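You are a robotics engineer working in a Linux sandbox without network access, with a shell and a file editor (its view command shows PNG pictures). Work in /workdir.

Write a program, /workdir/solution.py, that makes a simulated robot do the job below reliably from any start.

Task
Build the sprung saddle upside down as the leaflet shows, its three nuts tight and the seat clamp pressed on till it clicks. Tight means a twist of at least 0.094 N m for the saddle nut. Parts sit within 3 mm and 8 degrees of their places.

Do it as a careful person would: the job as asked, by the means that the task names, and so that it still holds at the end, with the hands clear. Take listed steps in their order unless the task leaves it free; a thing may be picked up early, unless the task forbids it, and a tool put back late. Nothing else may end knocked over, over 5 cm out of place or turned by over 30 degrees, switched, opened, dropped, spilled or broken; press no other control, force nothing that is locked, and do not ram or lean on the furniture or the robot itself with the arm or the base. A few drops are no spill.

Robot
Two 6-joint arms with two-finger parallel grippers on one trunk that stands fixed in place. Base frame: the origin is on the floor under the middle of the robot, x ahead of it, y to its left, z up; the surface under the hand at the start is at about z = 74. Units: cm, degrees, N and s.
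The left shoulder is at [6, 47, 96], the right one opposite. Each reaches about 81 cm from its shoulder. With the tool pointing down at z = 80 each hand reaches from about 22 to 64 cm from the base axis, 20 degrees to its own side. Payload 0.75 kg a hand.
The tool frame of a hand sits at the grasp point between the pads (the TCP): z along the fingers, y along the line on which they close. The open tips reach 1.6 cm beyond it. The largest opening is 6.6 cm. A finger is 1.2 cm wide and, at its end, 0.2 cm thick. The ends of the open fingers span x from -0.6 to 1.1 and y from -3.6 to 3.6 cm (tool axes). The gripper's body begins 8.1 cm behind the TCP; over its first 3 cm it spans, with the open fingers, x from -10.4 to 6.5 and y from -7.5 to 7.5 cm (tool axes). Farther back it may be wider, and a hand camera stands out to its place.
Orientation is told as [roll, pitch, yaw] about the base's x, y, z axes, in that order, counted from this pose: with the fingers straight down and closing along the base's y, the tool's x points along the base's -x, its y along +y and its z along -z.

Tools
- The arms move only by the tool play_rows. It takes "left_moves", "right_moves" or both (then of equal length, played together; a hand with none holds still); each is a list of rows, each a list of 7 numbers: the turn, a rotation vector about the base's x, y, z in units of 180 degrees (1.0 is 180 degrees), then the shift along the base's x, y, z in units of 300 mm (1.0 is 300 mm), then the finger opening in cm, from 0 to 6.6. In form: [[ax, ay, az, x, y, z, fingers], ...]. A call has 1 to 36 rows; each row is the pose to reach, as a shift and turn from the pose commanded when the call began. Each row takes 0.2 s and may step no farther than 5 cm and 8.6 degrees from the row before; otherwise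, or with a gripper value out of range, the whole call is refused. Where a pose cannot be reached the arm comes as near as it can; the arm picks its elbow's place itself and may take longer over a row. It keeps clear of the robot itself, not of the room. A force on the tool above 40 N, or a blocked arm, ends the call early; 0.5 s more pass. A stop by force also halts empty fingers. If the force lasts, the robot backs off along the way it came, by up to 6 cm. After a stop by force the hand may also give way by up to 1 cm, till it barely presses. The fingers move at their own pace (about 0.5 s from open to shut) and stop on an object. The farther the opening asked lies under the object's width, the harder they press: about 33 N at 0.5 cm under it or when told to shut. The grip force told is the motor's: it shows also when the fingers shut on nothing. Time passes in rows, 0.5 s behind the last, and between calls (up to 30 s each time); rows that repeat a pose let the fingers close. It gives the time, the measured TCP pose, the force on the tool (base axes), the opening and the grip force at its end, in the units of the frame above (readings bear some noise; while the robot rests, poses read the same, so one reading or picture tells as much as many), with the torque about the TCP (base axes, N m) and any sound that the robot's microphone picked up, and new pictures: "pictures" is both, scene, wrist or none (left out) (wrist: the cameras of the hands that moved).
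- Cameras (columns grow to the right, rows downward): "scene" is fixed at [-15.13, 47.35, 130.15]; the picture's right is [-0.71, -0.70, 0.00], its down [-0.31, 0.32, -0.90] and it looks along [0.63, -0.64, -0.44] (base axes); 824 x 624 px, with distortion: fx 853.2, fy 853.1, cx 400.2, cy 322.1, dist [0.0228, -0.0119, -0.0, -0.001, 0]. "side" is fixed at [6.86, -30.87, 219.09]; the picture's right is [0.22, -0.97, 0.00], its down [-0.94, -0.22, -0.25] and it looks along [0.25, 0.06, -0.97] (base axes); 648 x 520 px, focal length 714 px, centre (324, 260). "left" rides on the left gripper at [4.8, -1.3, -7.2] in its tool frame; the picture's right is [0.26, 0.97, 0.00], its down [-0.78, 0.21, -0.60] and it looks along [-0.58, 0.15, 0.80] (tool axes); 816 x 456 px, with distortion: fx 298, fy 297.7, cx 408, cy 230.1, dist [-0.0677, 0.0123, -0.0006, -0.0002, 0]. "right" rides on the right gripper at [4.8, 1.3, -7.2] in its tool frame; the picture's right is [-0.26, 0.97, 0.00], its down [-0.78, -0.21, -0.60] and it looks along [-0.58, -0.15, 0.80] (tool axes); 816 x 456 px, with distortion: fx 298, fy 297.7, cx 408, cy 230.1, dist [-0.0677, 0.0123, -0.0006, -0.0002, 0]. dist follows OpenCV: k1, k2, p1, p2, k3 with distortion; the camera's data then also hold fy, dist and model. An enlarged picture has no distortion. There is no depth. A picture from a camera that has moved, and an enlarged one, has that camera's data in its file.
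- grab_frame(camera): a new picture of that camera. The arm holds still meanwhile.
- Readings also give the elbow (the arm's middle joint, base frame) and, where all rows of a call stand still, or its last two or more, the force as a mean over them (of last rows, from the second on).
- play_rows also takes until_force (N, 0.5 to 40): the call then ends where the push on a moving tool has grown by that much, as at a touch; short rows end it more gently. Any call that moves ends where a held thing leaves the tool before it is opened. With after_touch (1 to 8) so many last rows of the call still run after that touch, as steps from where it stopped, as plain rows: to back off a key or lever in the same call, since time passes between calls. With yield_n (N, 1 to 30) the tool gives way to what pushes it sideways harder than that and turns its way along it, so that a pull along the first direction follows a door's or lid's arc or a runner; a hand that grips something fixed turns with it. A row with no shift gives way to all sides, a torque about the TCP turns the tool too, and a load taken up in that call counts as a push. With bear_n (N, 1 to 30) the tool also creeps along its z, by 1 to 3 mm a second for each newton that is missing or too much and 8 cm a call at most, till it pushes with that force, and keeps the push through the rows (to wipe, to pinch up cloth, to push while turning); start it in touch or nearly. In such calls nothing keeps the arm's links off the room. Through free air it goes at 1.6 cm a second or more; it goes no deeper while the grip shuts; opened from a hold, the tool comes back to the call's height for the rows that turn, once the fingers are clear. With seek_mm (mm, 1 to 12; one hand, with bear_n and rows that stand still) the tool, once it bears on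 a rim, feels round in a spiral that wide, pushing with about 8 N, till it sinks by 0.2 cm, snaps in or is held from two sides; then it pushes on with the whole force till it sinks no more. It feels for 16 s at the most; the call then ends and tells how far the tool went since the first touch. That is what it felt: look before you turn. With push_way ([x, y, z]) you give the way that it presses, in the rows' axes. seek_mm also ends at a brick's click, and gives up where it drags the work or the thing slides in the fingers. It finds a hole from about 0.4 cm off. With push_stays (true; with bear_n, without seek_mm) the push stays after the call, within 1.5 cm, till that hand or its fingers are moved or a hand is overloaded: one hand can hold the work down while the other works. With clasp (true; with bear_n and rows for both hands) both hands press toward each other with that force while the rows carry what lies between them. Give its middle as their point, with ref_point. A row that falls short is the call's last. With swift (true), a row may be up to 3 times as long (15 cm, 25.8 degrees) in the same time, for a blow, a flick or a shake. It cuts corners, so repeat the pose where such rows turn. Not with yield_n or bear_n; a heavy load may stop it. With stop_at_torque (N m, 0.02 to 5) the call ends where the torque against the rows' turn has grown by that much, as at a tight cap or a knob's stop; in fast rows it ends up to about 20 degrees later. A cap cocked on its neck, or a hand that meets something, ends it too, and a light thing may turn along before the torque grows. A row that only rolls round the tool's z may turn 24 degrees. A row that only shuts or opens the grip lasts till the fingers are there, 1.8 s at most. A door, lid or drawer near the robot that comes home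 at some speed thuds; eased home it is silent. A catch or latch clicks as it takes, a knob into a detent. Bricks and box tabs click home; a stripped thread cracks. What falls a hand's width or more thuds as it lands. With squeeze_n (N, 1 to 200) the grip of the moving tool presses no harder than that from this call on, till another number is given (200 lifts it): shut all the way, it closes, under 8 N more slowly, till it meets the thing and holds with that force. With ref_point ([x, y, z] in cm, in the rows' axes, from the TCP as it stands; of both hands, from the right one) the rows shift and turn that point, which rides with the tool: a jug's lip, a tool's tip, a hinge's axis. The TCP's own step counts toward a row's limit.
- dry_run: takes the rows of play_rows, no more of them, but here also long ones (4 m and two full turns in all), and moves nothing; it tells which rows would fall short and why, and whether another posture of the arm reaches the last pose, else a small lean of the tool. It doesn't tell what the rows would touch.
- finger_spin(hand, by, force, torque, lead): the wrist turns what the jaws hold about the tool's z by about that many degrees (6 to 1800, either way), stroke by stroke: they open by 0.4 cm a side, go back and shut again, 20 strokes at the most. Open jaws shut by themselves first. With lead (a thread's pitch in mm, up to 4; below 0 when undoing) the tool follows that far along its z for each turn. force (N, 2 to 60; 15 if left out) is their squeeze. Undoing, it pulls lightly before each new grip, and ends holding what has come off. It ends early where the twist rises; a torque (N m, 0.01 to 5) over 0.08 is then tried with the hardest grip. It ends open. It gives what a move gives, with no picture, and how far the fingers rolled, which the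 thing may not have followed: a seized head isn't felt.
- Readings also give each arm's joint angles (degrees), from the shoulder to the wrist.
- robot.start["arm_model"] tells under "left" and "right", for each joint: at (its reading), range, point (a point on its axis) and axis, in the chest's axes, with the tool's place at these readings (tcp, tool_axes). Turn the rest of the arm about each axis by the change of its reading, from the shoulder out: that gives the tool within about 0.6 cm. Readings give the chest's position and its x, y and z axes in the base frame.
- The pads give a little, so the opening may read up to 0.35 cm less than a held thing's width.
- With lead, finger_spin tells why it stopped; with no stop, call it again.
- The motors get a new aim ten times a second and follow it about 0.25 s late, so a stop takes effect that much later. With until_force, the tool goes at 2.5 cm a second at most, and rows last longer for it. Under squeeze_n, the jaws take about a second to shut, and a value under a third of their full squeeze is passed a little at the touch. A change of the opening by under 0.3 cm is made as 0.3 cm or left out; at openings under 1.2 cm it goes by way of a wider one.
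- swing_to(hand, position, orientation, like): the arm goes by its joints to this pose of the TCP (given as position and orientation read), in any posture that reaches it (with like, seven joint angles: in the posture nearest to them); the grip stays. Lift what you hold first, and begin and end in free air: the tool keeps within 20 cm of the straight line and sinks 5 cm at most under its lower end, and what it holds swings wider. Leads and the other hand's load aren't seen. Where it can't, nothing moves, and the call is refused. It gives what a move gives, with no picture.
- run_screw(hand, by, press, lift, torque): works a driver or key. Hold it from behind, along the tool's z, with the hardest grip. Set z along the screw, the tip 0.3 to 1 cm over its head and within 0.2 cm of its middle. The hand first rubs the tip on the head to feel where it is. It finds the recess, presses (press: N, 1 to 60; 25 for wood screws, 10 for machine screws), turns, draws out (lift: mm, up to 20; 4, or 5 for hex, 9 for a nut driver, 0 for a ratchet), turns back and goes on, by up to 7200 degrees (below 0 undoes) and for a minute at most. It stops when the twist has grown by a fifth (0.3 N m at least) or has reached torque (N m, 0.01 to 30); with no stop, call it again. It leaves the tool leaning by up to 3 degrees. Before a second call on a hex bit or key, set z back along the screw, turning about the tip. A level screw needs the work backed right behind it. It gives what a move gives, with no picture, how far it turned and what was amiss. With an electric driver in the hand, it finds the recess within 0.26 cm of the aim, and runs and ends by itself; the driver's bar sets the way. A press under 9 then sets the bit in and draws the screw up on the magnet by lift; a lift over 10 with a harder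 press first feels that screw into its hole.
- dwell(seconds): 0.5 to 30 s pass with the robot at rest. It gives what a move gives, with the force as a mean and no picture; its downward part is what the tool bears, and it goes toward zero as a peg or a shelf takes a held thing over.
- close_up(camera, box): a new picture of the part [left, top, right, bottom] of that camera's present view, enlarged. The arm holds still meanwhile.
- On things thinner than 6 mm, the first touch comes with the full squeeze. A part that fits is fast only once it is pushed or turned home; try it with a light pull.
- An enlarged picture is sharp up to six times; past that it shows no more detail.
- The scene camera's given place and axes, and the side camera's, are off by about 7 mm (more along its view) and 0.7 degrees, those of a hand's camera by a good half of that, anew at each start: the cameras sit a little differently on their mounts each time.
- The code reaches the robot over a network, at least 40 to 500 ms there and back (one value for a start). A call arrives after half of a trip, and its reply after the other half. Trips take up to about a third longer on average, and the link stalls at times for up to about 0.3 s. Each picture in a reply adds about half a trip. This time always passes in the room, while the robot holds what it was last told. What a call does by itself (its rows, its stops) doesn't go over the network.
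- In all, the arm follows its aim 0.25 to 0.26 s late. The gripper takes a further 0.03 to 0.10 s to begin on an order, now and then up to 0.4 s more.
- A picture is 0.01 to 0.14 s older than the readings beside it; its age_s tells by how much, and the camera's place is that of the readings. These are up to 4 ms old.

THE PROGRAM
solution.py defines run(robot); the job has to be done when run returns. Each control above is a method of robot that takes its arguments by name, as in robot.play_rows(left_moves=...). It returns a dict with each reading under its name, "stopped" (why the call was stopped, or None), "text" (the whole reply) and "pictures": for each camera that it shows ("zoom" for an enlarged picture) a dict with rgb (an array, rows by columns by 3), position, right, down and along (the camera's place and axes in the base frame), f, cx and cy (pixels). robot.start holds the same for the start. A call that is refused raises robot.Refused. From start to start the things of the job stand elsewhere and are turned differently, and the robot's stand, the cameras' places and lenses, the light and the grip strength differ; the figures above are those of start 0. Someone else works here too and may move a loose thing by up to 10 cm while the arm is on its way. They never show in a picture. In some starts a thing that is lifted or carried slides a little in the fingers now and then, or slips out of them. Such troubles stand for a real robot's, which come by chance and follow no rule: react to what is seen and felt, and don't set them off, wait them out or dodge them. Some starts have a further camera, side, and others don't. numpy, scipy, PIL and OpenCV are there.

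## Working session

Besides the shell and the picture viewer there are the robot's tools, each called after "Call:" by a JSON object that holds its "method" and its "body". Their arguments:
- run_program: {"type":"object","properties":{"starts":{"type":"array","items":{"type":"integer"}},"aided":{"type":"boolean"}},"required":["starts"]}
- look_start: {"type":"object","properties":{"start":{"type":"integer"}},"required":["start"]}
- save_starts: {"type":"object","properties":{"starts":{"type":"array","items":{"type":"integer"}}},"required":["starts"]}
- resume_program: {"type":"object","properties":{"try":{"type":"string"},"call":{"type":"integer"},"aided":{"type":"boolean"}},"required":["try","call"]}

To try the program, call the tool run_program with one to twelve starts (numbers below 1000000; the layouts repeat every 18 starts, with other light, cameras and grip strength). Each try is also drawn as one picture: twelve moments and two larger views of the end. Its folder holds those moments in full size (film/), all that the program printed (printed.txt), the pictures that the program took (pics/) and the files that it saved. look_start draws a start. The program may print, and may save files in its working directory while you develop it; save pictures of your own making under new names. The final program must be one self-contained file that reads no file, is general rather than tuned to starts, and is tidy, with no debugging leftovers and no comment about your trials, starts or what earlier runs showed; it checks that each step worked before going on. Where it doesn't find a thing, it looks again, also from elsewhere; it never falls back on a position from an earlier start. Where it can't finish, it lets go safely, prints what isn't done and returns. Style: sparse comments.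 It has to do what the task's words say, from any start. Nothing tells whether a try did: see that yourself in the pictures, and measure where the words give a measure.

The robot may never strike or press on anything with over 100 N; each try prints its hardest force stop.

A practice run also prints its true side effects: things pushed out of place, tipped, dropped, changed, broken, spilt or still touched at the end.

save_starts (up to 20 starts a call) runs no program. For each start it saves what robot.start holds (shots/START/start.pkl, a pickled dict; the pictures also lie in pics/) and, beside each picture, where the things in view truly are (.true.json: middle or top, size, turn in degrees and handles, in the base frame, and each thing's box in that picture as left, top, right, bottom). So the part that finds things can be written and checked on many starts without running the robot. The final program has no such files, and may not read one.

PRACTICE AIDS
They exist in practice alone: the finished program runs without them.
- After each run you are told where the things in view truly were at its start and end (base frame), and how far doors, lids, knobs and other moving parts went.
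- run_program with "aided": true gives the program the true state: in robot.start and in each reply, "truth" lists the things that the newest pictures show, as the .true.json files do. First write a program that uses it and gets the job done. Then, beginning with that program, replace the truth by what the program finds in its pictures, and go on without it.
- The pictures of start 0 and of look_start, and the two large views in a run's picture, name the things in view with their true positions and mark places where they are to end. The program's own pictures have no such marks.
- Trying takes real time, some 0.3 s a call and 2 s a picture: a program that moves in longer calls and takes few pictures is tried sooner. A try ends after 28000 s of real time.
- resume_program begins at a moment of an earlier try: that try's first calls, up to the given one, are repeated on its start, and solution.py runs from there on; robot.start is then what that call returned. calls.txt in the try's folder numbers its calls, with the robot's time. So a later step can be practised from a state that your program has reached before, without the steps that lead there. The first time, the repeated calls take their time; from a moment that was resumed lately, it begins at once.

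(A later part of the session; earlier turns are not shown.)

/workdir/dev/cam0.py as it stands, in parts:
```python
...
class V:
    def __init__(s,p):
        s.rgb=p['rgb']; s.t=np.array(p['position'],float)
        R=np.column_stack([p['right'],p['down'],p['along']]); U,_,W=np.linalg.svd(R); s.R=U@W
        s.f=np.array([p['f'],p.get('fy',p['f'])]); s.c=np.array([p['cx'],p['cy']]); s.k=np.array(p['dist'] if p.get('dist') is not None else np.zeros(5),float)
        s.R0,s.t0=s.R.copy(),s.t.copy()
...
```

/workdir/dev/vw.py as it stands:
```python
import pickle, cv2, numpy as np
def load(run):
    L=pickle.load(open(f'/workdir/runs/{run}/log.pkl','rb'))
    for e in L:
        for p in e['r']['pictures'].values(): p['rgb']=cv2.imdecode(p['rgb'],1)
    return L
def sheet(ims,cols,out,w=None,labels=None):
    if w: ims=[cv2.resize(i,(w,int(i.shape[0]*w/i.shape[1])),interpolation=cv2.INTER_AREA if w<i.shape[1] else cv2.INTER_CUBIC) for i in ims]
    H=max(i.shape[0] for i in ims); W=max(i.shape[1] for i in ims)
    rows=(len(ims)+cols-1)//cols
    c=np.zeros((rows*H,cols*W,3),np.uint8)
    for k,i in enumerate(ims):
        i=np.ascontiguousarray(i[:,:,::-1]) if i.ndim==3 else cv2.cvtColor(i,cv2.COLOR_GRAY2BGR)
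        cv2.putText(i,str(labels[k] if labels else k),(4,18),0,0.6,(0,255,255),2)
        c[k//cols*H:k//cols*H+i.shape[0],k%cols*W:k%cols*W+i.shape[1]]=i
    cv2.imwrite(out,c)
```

View /tmp/a.png

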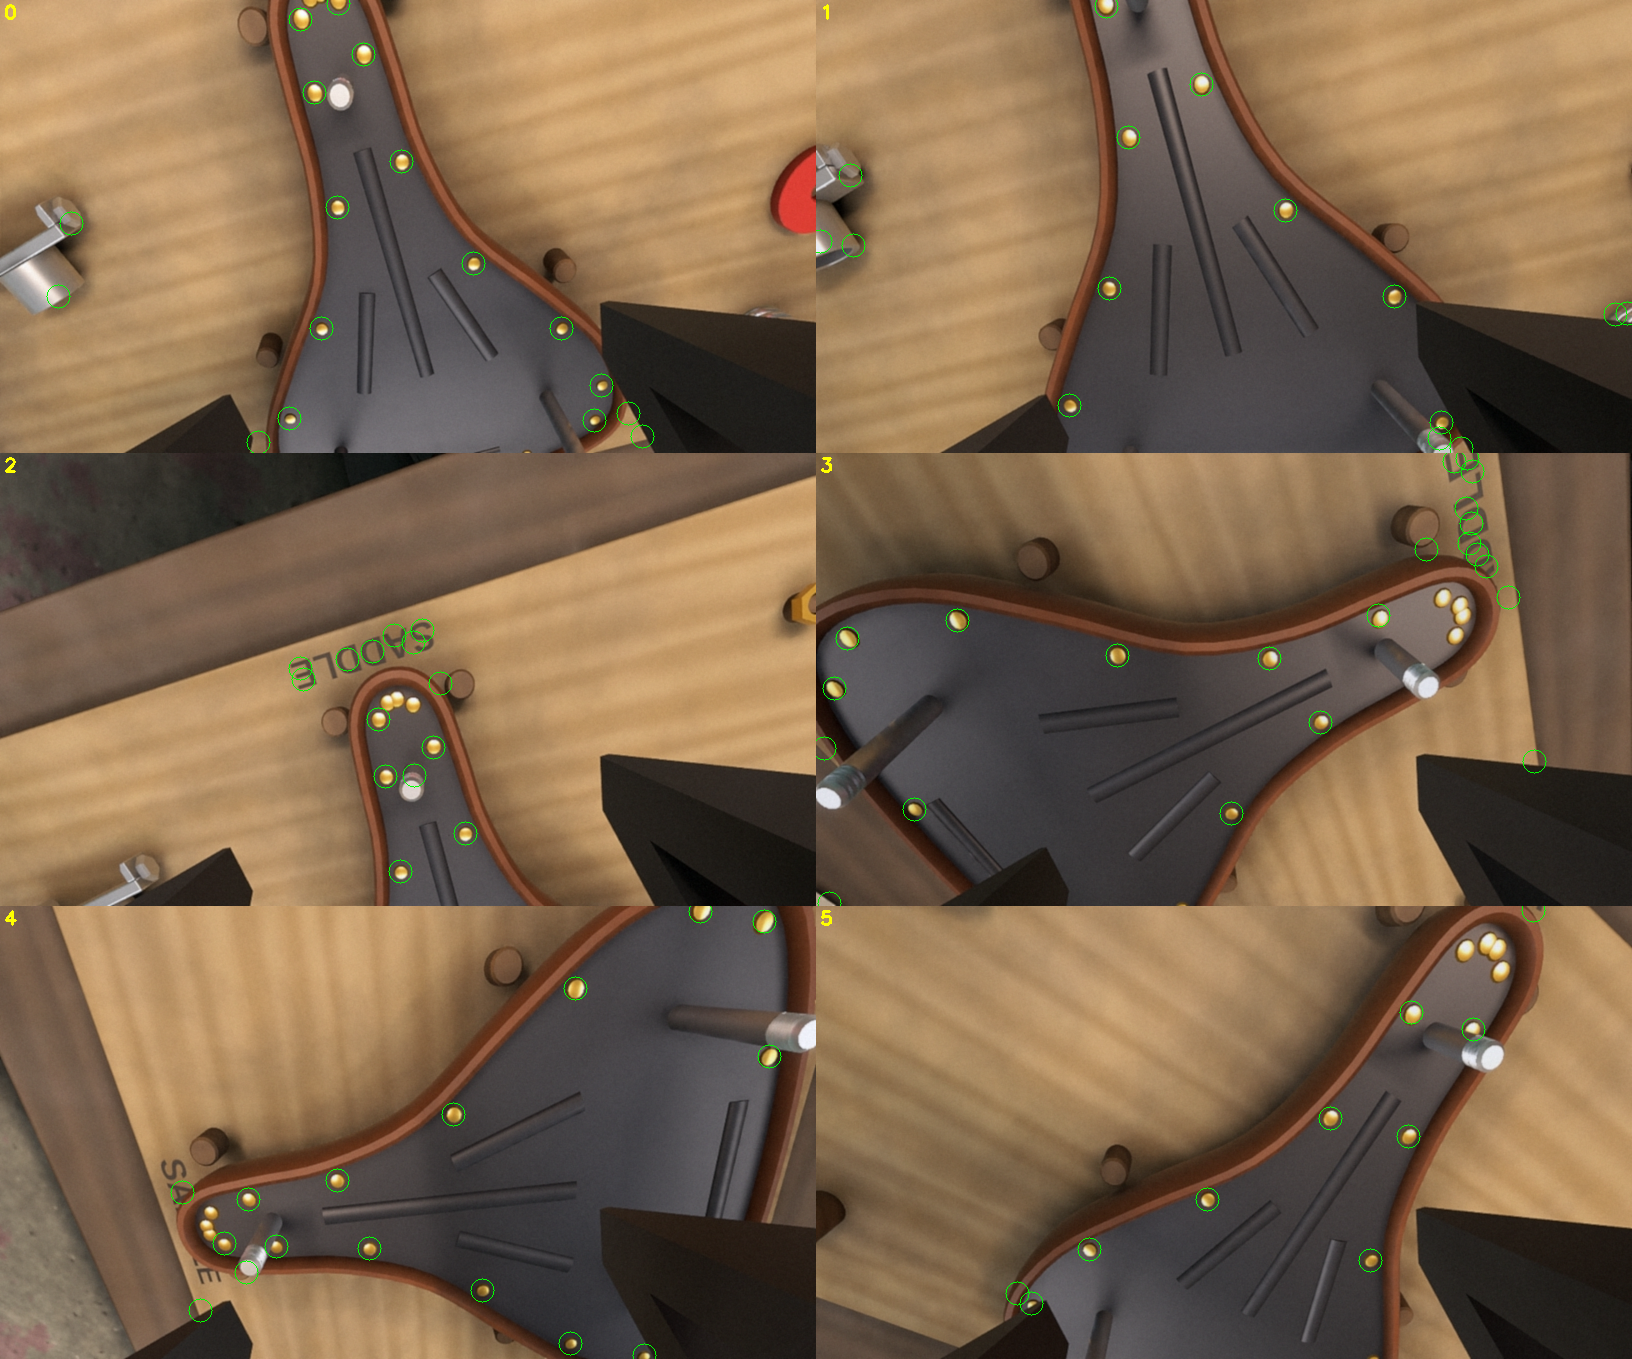

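```bash
mkdir -p /workdir/src; cd /workdir/src; cat > a_base.py <<'E'
"""Builds the sprung saddle: both hand cameras locate everything by fitting shape models to edges."""
import itertools

import cv2
import numpy as np
from scipy.spatial import ConvexHull
from scipy.spatial.transform import Rotation

cv2.setNumThreads(1)
X, Y, Z = np.eye(3)
DEG = np.pi / 180
norm = np.linalg.norm


class Trouble(Exception):
    """A step did not work out."""


def unit(v):
    v = np.asarray(v, float)
    return v / (norm(v, axis=-1, keepdims=True) + 1e-12)


def turn(vector):
    return Rotation.from_rotvec(vector).as_matrix()


def turn_vector(R):
    return Rotation.from_matrix(R).as_rotvec()


def pose(p=(0, 0, 0), R=None):
    T = np.eye(4)
    T[:3, 3] = p
    if R is not None:
        T[:3, :3] = R
    return T


def spin(axis, degrees):
    return pose(R=turn(np.asarray(axis, float) * degrees * DEG))


def inv(T):
    return pose(-T[:3, 3] @ T[:3, :3], T[:3, :3].T)


def carry(T, points):
    return np.asarray(points, float) @ T[:3, :3].T + T[:3, 3]


def shifted(T, by):
    return pose(T[:3, 3] + by, T[:3, :3])


def nudged(T, twist, pivot):
    """T turned by twist[:3] about the pivot and shifted by twist[3:]."""
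    R = turn(twist[:3])
    return pose(pivot - R @ pivot + twist[3:], R) @ T


def twist_between(A, B, pivot):
    D = B @ inv(A)
    return np.r_[turn_vector(D[:3, :3]), carry(D, pivot) - pivot]


def swing(a, b):
    """The shortest rotation that takes direction a to b."""
    return turn(unit(np.cross(a, b)) * np.arctan2(norm(np.cross(a, b)), np.dot(a, b)))


def angle(a, b):
    return np.arctan2(norm(np.cross(a, b)), np.dot(a, b)) / DEG


def stiffness(turn_sd, shift_sd):
    """Information matrix of a pose that is known to so many degrees and centimetres."""
    return np.diag(1 / np.r_[np.ones(3) * turn_sd * DEG, np.ones(3) * shift_sd] ** 2)
E
cat > b_shape.py <<'E'


# ---------------------------------------------------------------- shapes

class Shape:
    """Rods and convex blocks that hide what is behind them, with the edges that a camera sees."""

    def __init__(self, step):
        self.step = step
        self.rods, self.blocks = [], []
        self.lines, self.flanks = np.zeros((0, 7)), np.zeros((0, 8))

    def line(self, points, weight=1.0, closed=False, step=None):
        points = np.asarray(points, float)
        if closed:
            points = np.vstack([points, points[:1]])
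        way = np.r_[0, np.cumsum(norm(np.diff(points, axis=0), axis=1))]
        n = max(1, round(way[-1] / (step or self.step)))
        at = (np.arange(n) + 0.5) * way[-1] / n
        k = np.searchsorted(way, at) - 1
        along = unit(points[k + 1] - points[k])
        rows = np.c_[points[k] + along * (at - way[k])[:, None], along, np.full(n, weight)]
        self.lines = np.vstack([self.lines, rows])
        return self

    def ring(self, centre, axis, r, weight=1.0):
        n = max(12, round(2 * np.pi * r / self.step))
        a = (np.arange(n) + 0.5) * 2 * np.pi / n
        u = unit(np.cross(axis, [0.37, 0.81, 0.45]))
        v = np.cross(unit(axis), u)
        c, s = np.cos(a)[:, None], np.sin(a)[:, None]
        self.lines = np.vstack([self.lines, np.c_[centre + r * (c * u + s * v), c * v - s * u, np.full(n, weight)]])
        return self

    def rod(self, a, b, r, hole=0.0, rims=(1.0, 1.0), flank=1.0):
        a, b = np.asarray(a, float), np.asarray(b, float)
        axis = unit(b - a)
        self.rods.append((a, axis, norm(b - a), r))
        for end, weight in zip((a, b), rims):
            if weight:
                self.ring(end, axis, r, weight)
            if hole:
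                self.ring(end, axis, hole)
        if flank:
            n = max(1, round(norm(b - a) / self.step))
            middles = a + np.outer((np.arange(n) + 0.5) / n, b - a)
            self.flanks = np.vstack([self.flanks, np.c_[middles, np.tile([*axis, r, flank], (n, 1))]])
        return self

    def block(self, corners):
        self.blocks.append(np.unique(np.round(ConvexHull(corners).equations, 5), axis=0))
        return self

    def prism(self, outline, by, weights=(1.0, 1.0, 1.0)):
        outline = np.asarray(outline, float)
        self.block(np.vstack([outline, outline + by]))
        for a, b in zip(outline, np.roll(outline, -1, 0)):
            for ends, weight in zip(((a, b), (a + by, b + by), (a, a + by)), weights):
                if weight:
                    self.line(ends, weight)
        return self

    def box(self, low, high, weights=(1.0, 1.0, 1.0)):
        (x0, y0, z0), (x1, y1, z1) = low, high
        return self.prism([[x0, y0, z0], [x1, y0, z0], [x1, y1, z0], [x0, y1, z0]], Z * (z1 - z0), weights)

    def edges(self, eye):
        """Rows of point, tangent and weight, with the flanks of rods as seen from the eye."""
        middle, axis, r, weight = np.split(self.flanks, [3, 6, 7], axis=1)
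        out = eye - middle
        out -= axis * (out * axis).sum(1, keepdims=True)
        lean = np.minimum(r / (norm(out, axis=1, keepdims=True) + 1e-9), 1)
        out = unit(out)
        side = np.cross(axis, out) * np.sqrt(1 - lean ** 2)
        return np.vstack([self.lines] + [np.c_[middle + r * (out * lean + s * side), axis, weight] for s in (1, -1)])

    def hides(self, points, eye, grow=-0.02):
        """Which points cannot be seen from the eye."""
        way = eye - points
        hidden = np.zeros(len(points), bool)
        for a, axis, length, r in self.rods:
            h, dh = (points - a) @ axis, way @ axis
            p, d = points - a - np.outer(h, axis), way - np.outer(dh, axis)
            A, B = (d * d).sum(1) + 1e-12, (p * d).sum(1)
            root = B * B - A * ((p * p).sum(1) - (r + grow) ** 2)
            half = np.sqrt(np.maximum(root, 0))
            dh = np.where(abs(dh) < 1e-9, 1e-9, dh)
            t0, t1 = (-grow - h) / dh, (length + grow - h) / dh
            enter = np.maximum(np.maximum((-B - half) / A, np.minimum(t0, t1)), 0)
            leave = np.minimum(np.minimum((-B + half) / A, np.maximum(t0, t1)), 1)
            hidden |= (root > 0) & (enter < leave)
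        for planes in self.blocks:
            rate = way @ planes[:, :3].T
            t = -(points @ planes[:, :3].T + planes[:, 3] - grow) / np.where(abs(rate) < 1e-9, 1e-9, rate)
            outward = rate > -1e-9
            hidden |= np.where(outward, 0, t).max(1, initial=0) < np.where(outward, t, 1).min(1, initial=1)
        return hidden

    def clearance(self, points):
        """Distance of each point from the shape, never overrated."""
        gap = np.full(points.shape[:-1], 99.0)
        for a, axis, length, r in self.rods:
            h = (points - a) @ axis
            out = np.sqrt(np.maximum(((points - a) ** 2).sum(-1) - h * h, 0)) - r
            end = np.maximum(-h, h - length)
            gap = np.minimum(gap, np.where((out > 0) & (end > 0), np.hypot(out, end), np.maximum(out, end)))
        for planes in self.blocks:
            gap = np.minimum(gap, (points @ planes[:, :3].T + planes[:, 3]).max(-1))
        return gap
E
cat > d_view.py <<'E'


# ---------------------------------------------------------------- pictures

class View:
    """A picture with its camera's pose T and the things (shape, pose) that may hide others."""

    def __init__(self, picture):
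        self.rgb = picture["rgb"]
        u, _, v = np.linalg.svd(np.column_stack([picture["right"], picture["down"], picture["along"]]))
        self.T = pose(picture["position"], u @ v)
        self.f = np.array([picture["f"], picture.get("fy", picture["f"])])
        self.centre = np.array([picture["cx"], picture["cy"]])
        self.dist = np.zeros(5) if picture.get("dist") is None else np.asarray(picture["dist"], float)
        self.size = np.array(self.rgb.shape[1::-1])
        self.tone = np.sqrt(cv2.GaussianBlur(self.rgb.astype(np.float32), (0, 0), 0.7) + 8) * 20
        self.screens = []

    @property
    def eye(self):
        return self.T[:3, 3]

    def lens(self, x):
        k1, k2, p1, p2 = self.dist[:4]
        a, b = x[..., 0], x[..., 1]
        r = np.minimum(a * a + b * b, 4.0)
        gain = 1 + r * (k1 + r * k2)
        bent = np.stack([a * gain + 2 * p1 * a * b + p2 * (r + 2 * a * a),
                         b * gain + 2 * p2 * a * b + p1 * (r + 2 * b * b)], -1)
        return bent * self.f + self.centre

    def pixel(self, points):
        p = (points - self.eye) @ self.T[:3, :3]
        return self.lens(p[..., :2] / np.maximum(p[..., 2:], 1e-3))

    def ray(self, pixels):
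        x = (pixels - self.centre) / self.f
        for _ in range(12):
            x = x + (pixels - self.lens(x)) / self.f
        return np.concatenate([x, np.ones_like(x[..., :1])], -1) @ self.T[:3, :3].T

    def at_height(self, pixels, z):
        ray = self.ray(np.asarray(pixels, float))
        return self.eye + ray * (z - self.eye[2]) / np.minimum(ray[..., 2:], -1e-3)

    def inside(self, pixels, margin=3):
        return ((pixels > margin) & (pixels < self.size - 1 - margin)).all(-1)

    def sees(self, points, grow=0.05):
        seen = self.inside(self.pixel(points))
        for shape, T in self.screens:
            back = inv(T)
            seen[seen] = ~shape.hides(carry(back, points[seen]), carry(back, self.eye), grow)
        return seen

    def outline(self, things):
        """The visible edge samples of things: points, tangents, weights."""
        rows = []
        for shape, T in things:
            e = shape.edges(carry(inv(T), self.eye))
            rows.append(np.c_[carry(T, e[:, :3]), e[:, 3:6] @ T[:3, :3].T, e[:, 6]])
        rows = np.vstack(rows)
        rows = rows[self.sees(rows[:, :3])]
        for shape, T in things:
            back = inv(T)
            rows = rows[~shape.hides(carry(back, rows[:, :3]), carry(back, self.eye))]
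        return rows[:, :3], rows[:, 3:6], rows[:, 6]

    def normals(self, points, tangents):
        at = self.pixel(points)
        along = unit(self.pixel(points + 0.01 * tangents) - at)
        return at, np.stack([-along[..., 1], along[..., 0]], -1)

    def probe(self, at, normal, reach):
        """Offsets and strengths of the three clearest edges that cross each normal."""
        steps = np.arange(-reach - 2, reach + 3)
        along = normal[:, ::-1] * [1, -1]
        strips = []
        for side in (-1.2, 0, 1.2):
            grid = ((at + side * along)[:, None] + steps[:, None] * normal[:, None]).astype(np.float32)
            strips.append(cv2.remap(self.tone, grid[..., 0], grid[..., 1], cv2.INTER_LINEAR,
                                    borderMode=cv2.BORDER_REPLICATE))
        mean = sum(strips) / 3
        slope = norm(mean[:, 2:] - mean[:, :-2], axis=2) / 2
        skew = norm(strips[2] - strips[0], axis=2)[:, 2:-2] / 2.4
        before, mid, after = slope[:, :-2], slope[:, 1:-1], slope[:, 2:]
        strength = np.where((mid > before) & (mid >= after), np.maximum(mid - 1.5 * skew, 0), 0)
        offset = steps[2:-2] + np.clip(0.5 * (before - after) / np.minimum(before - 2 * mid + after, -1e-6), -0.5, 0.5)
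        best = np.argsort(-strength, axis=1)[:, :3]
        return np.take_along_axis(offset, best, 1), np.take_along_axis(strength, best, 1)


def clearness(strength):
    return strength ** 2 / (strength ** 2 + 6.0 ** 2)


class Fit:
    """Moves things together until their edges lie on those of the pictures.

    prior is the information on the twist about the pivot; reaches are the search widths in pixels.
    """

    def __init__(self, views, things, pivot, prior, reaches=(12, 6, 3, 3), start=None):
        self.twist = np.zeros(6) if start is None else np.array(start, float)
        self.pivot, self.score, self.count = pivot, 0.0, 0
        self.info = np.zeros((6, 6))
        for reach in reaches:
            rows = [self.measure(view, things, reach) for view in views]
            J, offset, strength, weight = (np.concatenate(a) for a in zip(*rows))
            self.count = len(J)
            if self.count < 8:
                self.score = 0.0
                return
            step = np.zeros(6)
            for width in np.geomspace(reach * 0.6, max(reach * 0.2, 0.6), 5):
                miss = offset - (J @ step)[:, None]
                vote = clearness(strength) / (1 + (miss / width) ** 2) ** 2
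                pick = vote.argmax(1)[:, None]
                target, w = (np.take_along_axis(a, pick, 1)[:, 0] for a in (offset, vote))
                w = w * weight / (4 * width ** 2)
                self.info = (J.T * w) @ J
                step = np.linalg.solve(self.info + prior, (J.T * w) @ target - prior @ self.twist)
            self.twist = twist_between(np.eye(4), nudged(self.move, step, pivot + self.twist[3:]), pivot)
            miss = offset - (J @ step)[:, None]
            self.score = np.average((clearness(strength) * np.exp(-(miss / 1.5) ** 2)).max(1), weights=weight)

    @property
    def move(self):
        return nudged(np.eye(4), self.twist, self.pivot)

    def measure(self, view, things, reach):
        move = self.move
        points, tangents, weight = view.outline([(shape, move @ T) for shape, T in things])
        if not len(points):
            return np.zeros((0, 6)), np.zeros((0, 3)), np.zeros((0, 3)), weight
        at, normal = view.normals(points, tangents)
        pull = np.stack([((view.pixel(points + 0.01 * axis) - at) * normal).sum(1) / 0.01 for axis in (X, Y, Z)], 1)
        J = np.c_[np.cross(points - self.pivot - self.twist[3:], pull), pull]
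        return (J, *view.probe(at, normal, reach), weight)
E
cat > ../dev/lib.py <<'E'
import glob,os,json,pickle,sys
os.environ.setdefault('OPENBLAS_NUM_THREADS','1')
for _f in sorted(glob.glob('/workdir/src/*.py')): exec(compile(open(_f).read(),_f,'exec'))
sys.path.insert(0,'/workdir/dev')
from vw import load,sheet
np.set_printoptions(precision=2,suppress=True,linewidth=200)
def draw(v,things,im=None,col=(0,255,0),k=1):
    if im is None:
        im=v.rgb.copy() if k==1 else cv2.resize(v.rgb,None,fx=k,fy=k,interpolation=cv2.INTER_CUBIC)
    P,T,W=v.outline(things)
    for p in v.pixel(P): cv2.circle(im,tuple(int(round(16*((a+.5)*k-.5))) for a in p),12,col,-1,cv2.LINE_AA,4)
    return im
def top(v,z,x0,x1,y0,y1,res,T=None):
    xs=np.arange(x1,x0,-res); ys=np.arange(y1,y0,-res)
    G=np.stack([*np.meshgrid(xs,ys,indexing='ij'),np.full((len(xs),len(ys)),z)],-1)
    if T is not None: G=carry(T,G)
    g=v.pixel(G).astype(np.float32)
    return cv2.remap(v.rgb,g[...,0],g[...,1],cv2.INTER_CUBIC)
def pic(run,n,cam):
    b=f'/workdir/runs/{run}/pics/{n:03d}_{cam}'; p=json.load(open(b+'.json')); p['rgb']=cv2.imread(b+'.png')[:,:,::-1].copy(); return p
E
cat > /tmp/a.py <<'E'
import sys; sys.path.insert(0,'/workdir/dev')
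from lib import *
board=Shape(1.0).box((-15,-32.5,74),(15,32.5,74.9),(0,1,0))
for y in (18,23.5,29): board.ring(np.array([-10.5,y,76.3]),Z,0.35)
for y in (23.5,29): board.ring(np.array([-3.5,y,75.9]),Z,1.0)
ims=[]
for run,B in(('005_start0',(44.5,-22,0)),('005_start15',(39.5,-17,0))):
    L=load(run); v=View(L[0]['r']['pictures']['side']); 
    f=Fit([v],[(board,pose(B))],np.array([B[0],B[1],75.]),stiffness(1,2),(16,8,4,3)); print(f.twist,f.score)
    z=View(L[72]['r']['pictures']['zoom']); z.T=inv(f.move)@z.T
    ims.append(top(z,77.9,-15,15,-12,14,0.04,pose(B)))
sheet(ims,2,'/tmp/a.png')
E
python3 /tmp/a.py
```

```text
[ 0.   -0.   -0.    0.83  1.4   1.04] 0.8763203627757152
[-0.    0.    0.    0.14 -0.09 -0.29] 0.8012270504061372
```

View /tmp/a.png

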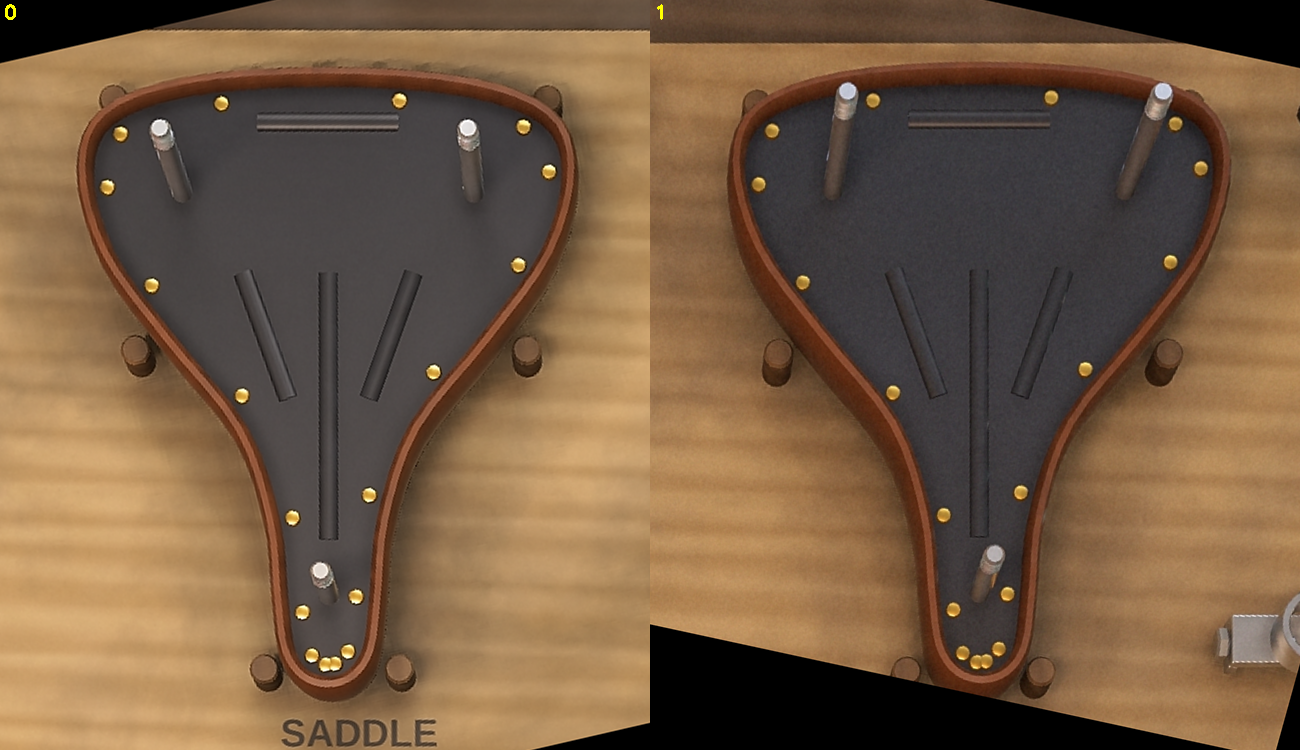

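```bash
cd /workdir/dev; cat > ba.py <<'E'
from lib import *
def ba(build,p,sd,views,place,reaches=(6,4,3,3),pose_sd=(3,2),verbose=True,groups=None):
    """build(p)->list of (shape,T); place[i]= pose of the things for view i (group)."""
    p=np.array(p,float); p0=p.copy(); n=len(p)
    groups=list(range(len(views))) if groups is None else groups; G=max(groups)+1
    for reach in reaches:
        th=build(p); dth=[build(p+1e-4*e) for e in np.eye(n)]
        def ed(th,v,M):
            out=[]
            for s,T in th:
                T=M@T; e=s.edges(carry(inv(T),v.eye)); out.append(np.c_[carry(T,e[:,:3]),e[:,3:6]@T[:3,:3].T,e[:,6]])
            return np.vstack(out)
        Js,Os,Ss,Ws,Vi=[],[],[],[],[]; piv={}
        for i,v in enumerate(views):
            g=groups[i]; M=place[g]; e=ed(th,v,M); ok=v.sees(e[:,:3])
            for s,T in th:
                b=inv(M@T); ok&=~s.hides(carry(b,e[:,:3]),carry(b,v.eye))
            if ok.sum()<5: continue
            P,Tn,W=e[ok,:3],e[ok,3:6],e[ok,6]; at,nr=v.normals(P,Tn)
            pull=np.stack([((v.pixel(P+0.01*a)-at)*nr).sum(1)/0.01 for a in(X,Y,Z)],1)
            J=np.zeros((len(P),n+6*G),np.float32); piv.setdefault(g,P.mean(0))
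            for k in range(n):
                e2=ed(dth[k],v,M)
                if len(e2)==len(e): J[:,k]=((e2[ok,:3]-P)*pull).sum(1)/1e-4
            J[:,n+6*g:n+6*g+6]=np.c_[np.cross(P-piv[g],pull),pull]
            o,s=v.probe(at,nr,reach); Js.append(J);Os.append(o);Ss.append(s);Ws.append(W);Vi.append(np.full(len(P),i))
        J,O,S,W,Vi=map(np.concatenate,(Js,Os,Ss,Ws,Vi)); step=np.zeros(n+6*G)
        pr=np.r_[1/np.asarray(sd,float)**2,np.tile(np.diag(stiffness(*pose_sd)),G)]; cur=np.r_[p-p0,np.zeros(6*G)]
        for width in np.geomspace(reach*.6,max(reach*.2,.6),5):
            miss=O-(J@step)[:,None]; vote=clearness(S)/(1+(miss/width)**2)**2; k=vote.argmax(1)[:,None]
            t,w=(np.take_along_axis(a,k,1)[:,0] for a in(O,vote)); w=w*W/width**2
            H=(J.T*w)@J+np.diag(pr); step=np.linalg.solve(H,(J.T*w)@t-pr*cur)
        p+=step[:n]
        for g in piv: place[g]=nudged(place[g],step[n+6*g:n+6*g+6],piv[g])
        miss=O-(J@step)[:,None]; sc=(clearness(S)*np.exp(-(miss/1.5)**2)).max(1)
        if verbose: print('reach',reach,'score',round(np.average(sc,weights=W),3))
    if verbose: print('views',np.array([sc[Vi==i].mean() if (Vi==i).any() else 0 for i in range(len(views))]))
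    return p,np.sqrt(np.diag(np.linalg.inv(H)))[:n]
E
cat > geo1.py <<'E'
from ba import *
from scipy.interpolate import CubicSpline
def cv(L): L=np.array(L,float); return np.c_[7+(194-L[:,1])*.0398,(328.3-L[:,0])*.0398]
RIV=cv([(222,103),(399,100),(121,133),(523,127),(107,187),(548,171),(152,285),(518,265),(241,395),(433,372),(292,517),(369,495),(303,612),(356,596),(312,655),(348,651)])
RIM=cv([(328.3,84),(260,86),(190,92),(140,103),(108,125),(94,160),(97,200),(113,245),(145,290),(185,340),(225,390),(255,435),(274,485),(282,540),(285,600),(289,645),(303,668),(328.3,677)])
def loop(H):
    F=np.vstack([H,(H*[1,-1])[-2::-1]]); F[-1]=F[0]; s=np.r_[0,np.cumsum(norm(np.diff(F,axis=0),axis=1)**.5)]
    c=CubicSpline(s,F,bc_type='periodic'); return c,s
c,s=loop(RIM); NR=unit(c(s[:len(RIM)],1))[:,::-1]*[1,-1]
names=['plate','rivz','rivr','stud_y','rear_x','nose_x','top','ntop','tipr','cham','rimz','rimw','sadx','sady','studr','pegx1','pegy1','pegx2','pegy2','pegx3','pegy3','pegz','pegr','tx','ty1','ty2','tz','sx','sy','sz','tr','nutz']
P0=np.r_[[77.9,0.03,0.27,5.8,7,-9,86.1,83.1,0.3,0.1,78.8,0.3,0,1,0.4,10.6,8.7,0.3,7.75,-12.3,2.7,76.9,0.55, 11,-16.2,-27.8,78.5,-5,-22,75.7,0.8,76.3],RIV.ravel(),np.zeros(len(RIM))]
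SD=np.r_[np.full(len(names),.5),np.full(RIV.size,.2),np.full(len(RIM),.2)]; SD[names.index('rear_x')]=1e-4; SD[names.index('top')]=.05
def build(p):
    d=dict(zip(names,p)); k=len(names); riv=p[k:k+RIV.size].reshape(-1,2); rim=RIM+NR*p[k+RIV.size:,None]
    s=Shape(0.2)
    for r in riv: s.ring(np.r_[r,d['plate']+d['rivz']],Z,d['rivr'])
    for x,y,z in((d['rear_x'],d['stud_y'],d['top']),(d['rear_x'],-d['stud_y'],d['top']),(d['nose_x'],0,d['ntop'])):
        s.rod((x,y,d['plate']),(x,y,z-d['cham']),d['studr'],rims=(0.5,0),flank=.5).ring(np.array([x,y,z]),Z,d['tipr'])
    c,t=loop(rim); u=np.linspace(0,t[-1],161)[:-1]; I=c(u); N=unit(c(u,1))[:,::-1]*[1,-1]
    def at(o,z): return np.c_[I+N*o,np.full(len(I),z)]
    s.line(at(0,d['plate']),closed=True,step=.4).line(at(0,d['rimz']),closed=True,step=.4).line(at(d['rimw'],d['rimz']),.5,closed=True,step=.4)
    for i in range(0,160,4):
        j=(i+4)%160; s.block([at(o,z)[q] for o,z in((0.05,d['plate']),(0.05,d['rimz']),(d['rimw'],d['rimz']),(0.6,76.5)) for q in(i,j)])
    s.block([[x,y*g,z] for x,y in((11,6),(8,9.3),(5,8.5),(-2.5,3)) for g in(1,-1) for z in(75.5,77.5)]).block([[x,y*g,z] for x,y in((-2,2.3),(-12,1.5)) for g in(1,-1) for z in(75.5,77.5)])
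    b=Shape(0.25); b.block([[x,y,z] for x in(-15,15) for y in(-32.5,32.5) for z in(74,74.9)]); b.line([[-15,-32.5,74.9],[15,-32.5,74.9],[15,32.5,74.9],[-15,32.5,74.9]],closed=True,step=.7)
    for i in'123':
        for g in(1,-1): b.rod((d['pegx'+i],1+g*d['pegy'+i],74.9),(d['pegx'+i],1+g*d['pegy'+i],d['pegz']),d['pegr'],rims=(1,.5))
    for x,y,z in((d['tx'],d['ty1'],d['tz']),(d['tx'],d['ty2'],d['tz']),(d['sx'],d['sy'],d['sz'])): b.rod((x,y,74.9),(x,y,z),d['tr'])
    for y in (23.5,29): b.ring(np.array([-3.5,y,75.9]),Z,1.0)
    return [(s,pose((d['sadx'],d['sady'],0))),(b,np.eye(4))]
def coarse(v,th,B):
    best=None; things=[(s,B@T) for s,T in th]
    P,Tn,W=v.outline(things); at,nr=v.normals(P,Tn)
    gx,gy=[cv2.Sobel(cv2.GaussianBlur(v.tone,(0,0),1.5*v.f[0]/298),cv2.CV_32F,a,1-a,scale=1/8) for a in(1,0)]
    C=[]
    for a in np.arange(-8,8.1,.6):
      for b in np.arange(-8,8.1,.6):
        for cc in(-2,0,2):
          tw=np.r_[np.array([a,b,cc])*DEG,0,0,0]; q=v.pixel(carry(nudged(np.eye(4),tw,v.eye),P[::2])); ok=v.inside(q); q=q[ok].round().astype(int); n=nr[::2][ok]
          g=norm(gx[q[:,1],q[:,0]]*n[:,:1]+gy[q[:,1],q[:,0]]*n[:,1:],axis=1); g2=norm(gx[q[:,1],q[:,0]]*n[:,1:]-gy[q[:,1],q[:,0]]*n[:,:1],axis=1)
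          C.append((np.sum(np.clip(g-g2,-5,5)),tw))
    C.sort(key=lambda c:-c[0]); k=int(round(v.f[0]/298))
    fits=[Fit([v],things,v.eye,stiffness(5,1),(10*k,7*k,5*k,3),start=tw) for _,tw in C[:4]]
    return max(fits,key=lambda f:f.score)
if __name__=='__main__':
    th=build(P0); views=[];place=[]
    for run,B in(('005_start0',(44.5,-22,0)),('005_start15',(39.5,-17,0))):
        L=load(run)
        for i,e in enumerate(L):
            if e['tag']=='view':
                v=View(e['r']['pictures']['right']); f=coarse(v,th,pose(B)); print(i,f.twist[:3]/DEG,f.twist[3:],round(f.score,2))
                z=View(L[i+1]['r']['pictures']['zoom']); views+=[v,z]; place+=[f.move@pose(B)]*2
    pickle.dump((views,place),open('/tmp/geo1.pkl','wb'))
    sheet([draw(v,[(s,M@T) for s,T in th]) for v,M in list(zip(views,place))[0:8:2]],2,'/tmp/a.png')
E
time python3 geo1.py
```

```text
3 [-3.25 -0.32  1.38] [ 0.15 -0.2  -0.06] 0.3
6 [-3.42  0.86  1.  ] [0.16 0.15 0.03] 0.3
9 [-4.24  1.16  1.59] [0.61 0.38 0.67] 0.38
12 [-3.42  1.41  0.67] [0.58 0.21 0.48] 0.32
15 [-3.42 -0.63  1.02] [-0.15  0.02  0.28] 0.29
18 [-2.33  0.89  0.68] [ 0.3  -0.17  0.53] 0.32
21 [-4.37  0.2   1.2 ] [0.22 0.29 0.05] 0.31
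24 [-2.72 -0.15  0.69] [-0.22 -0.39 -0.07] 0.34
27 [-2.67 -1.06  0.76] [-0.57 -0.34  0.37] 0.38
3 [-0.    0.    0.58] [-0.03 -0.09  0.29] 0.31
6 [-0.61 -0.13  0.85] [-0.39  0.22 -0.18] 0.29
9 [0.23 0.13 0.73] [-0.07 -0.04  0.41] 0.33
12 [-0.98  0.82  0.23] [-0.   -0.01  0.1 ] 0.27
15 [-0.17 -0.18  0.4 ] [ 0.32 -0.17  0.21] 0.29
18 [ 0.18 -0.02  0.45] [-0.32 -0.19  0.13] 0.31
21 [ 0.09 -0.61  0.29] [-0.03 -0.17  0.26] 0.28
24 [-0.81 -0.79  0.64] [-0.2  -0.17 -0.22] 0.34
27 [-0.81 -0.75  0.69] [-0.21 -0.16 -0.24] 0.37
real	0m11.695s
user	0m11.053s
sys	0m0.607s
```

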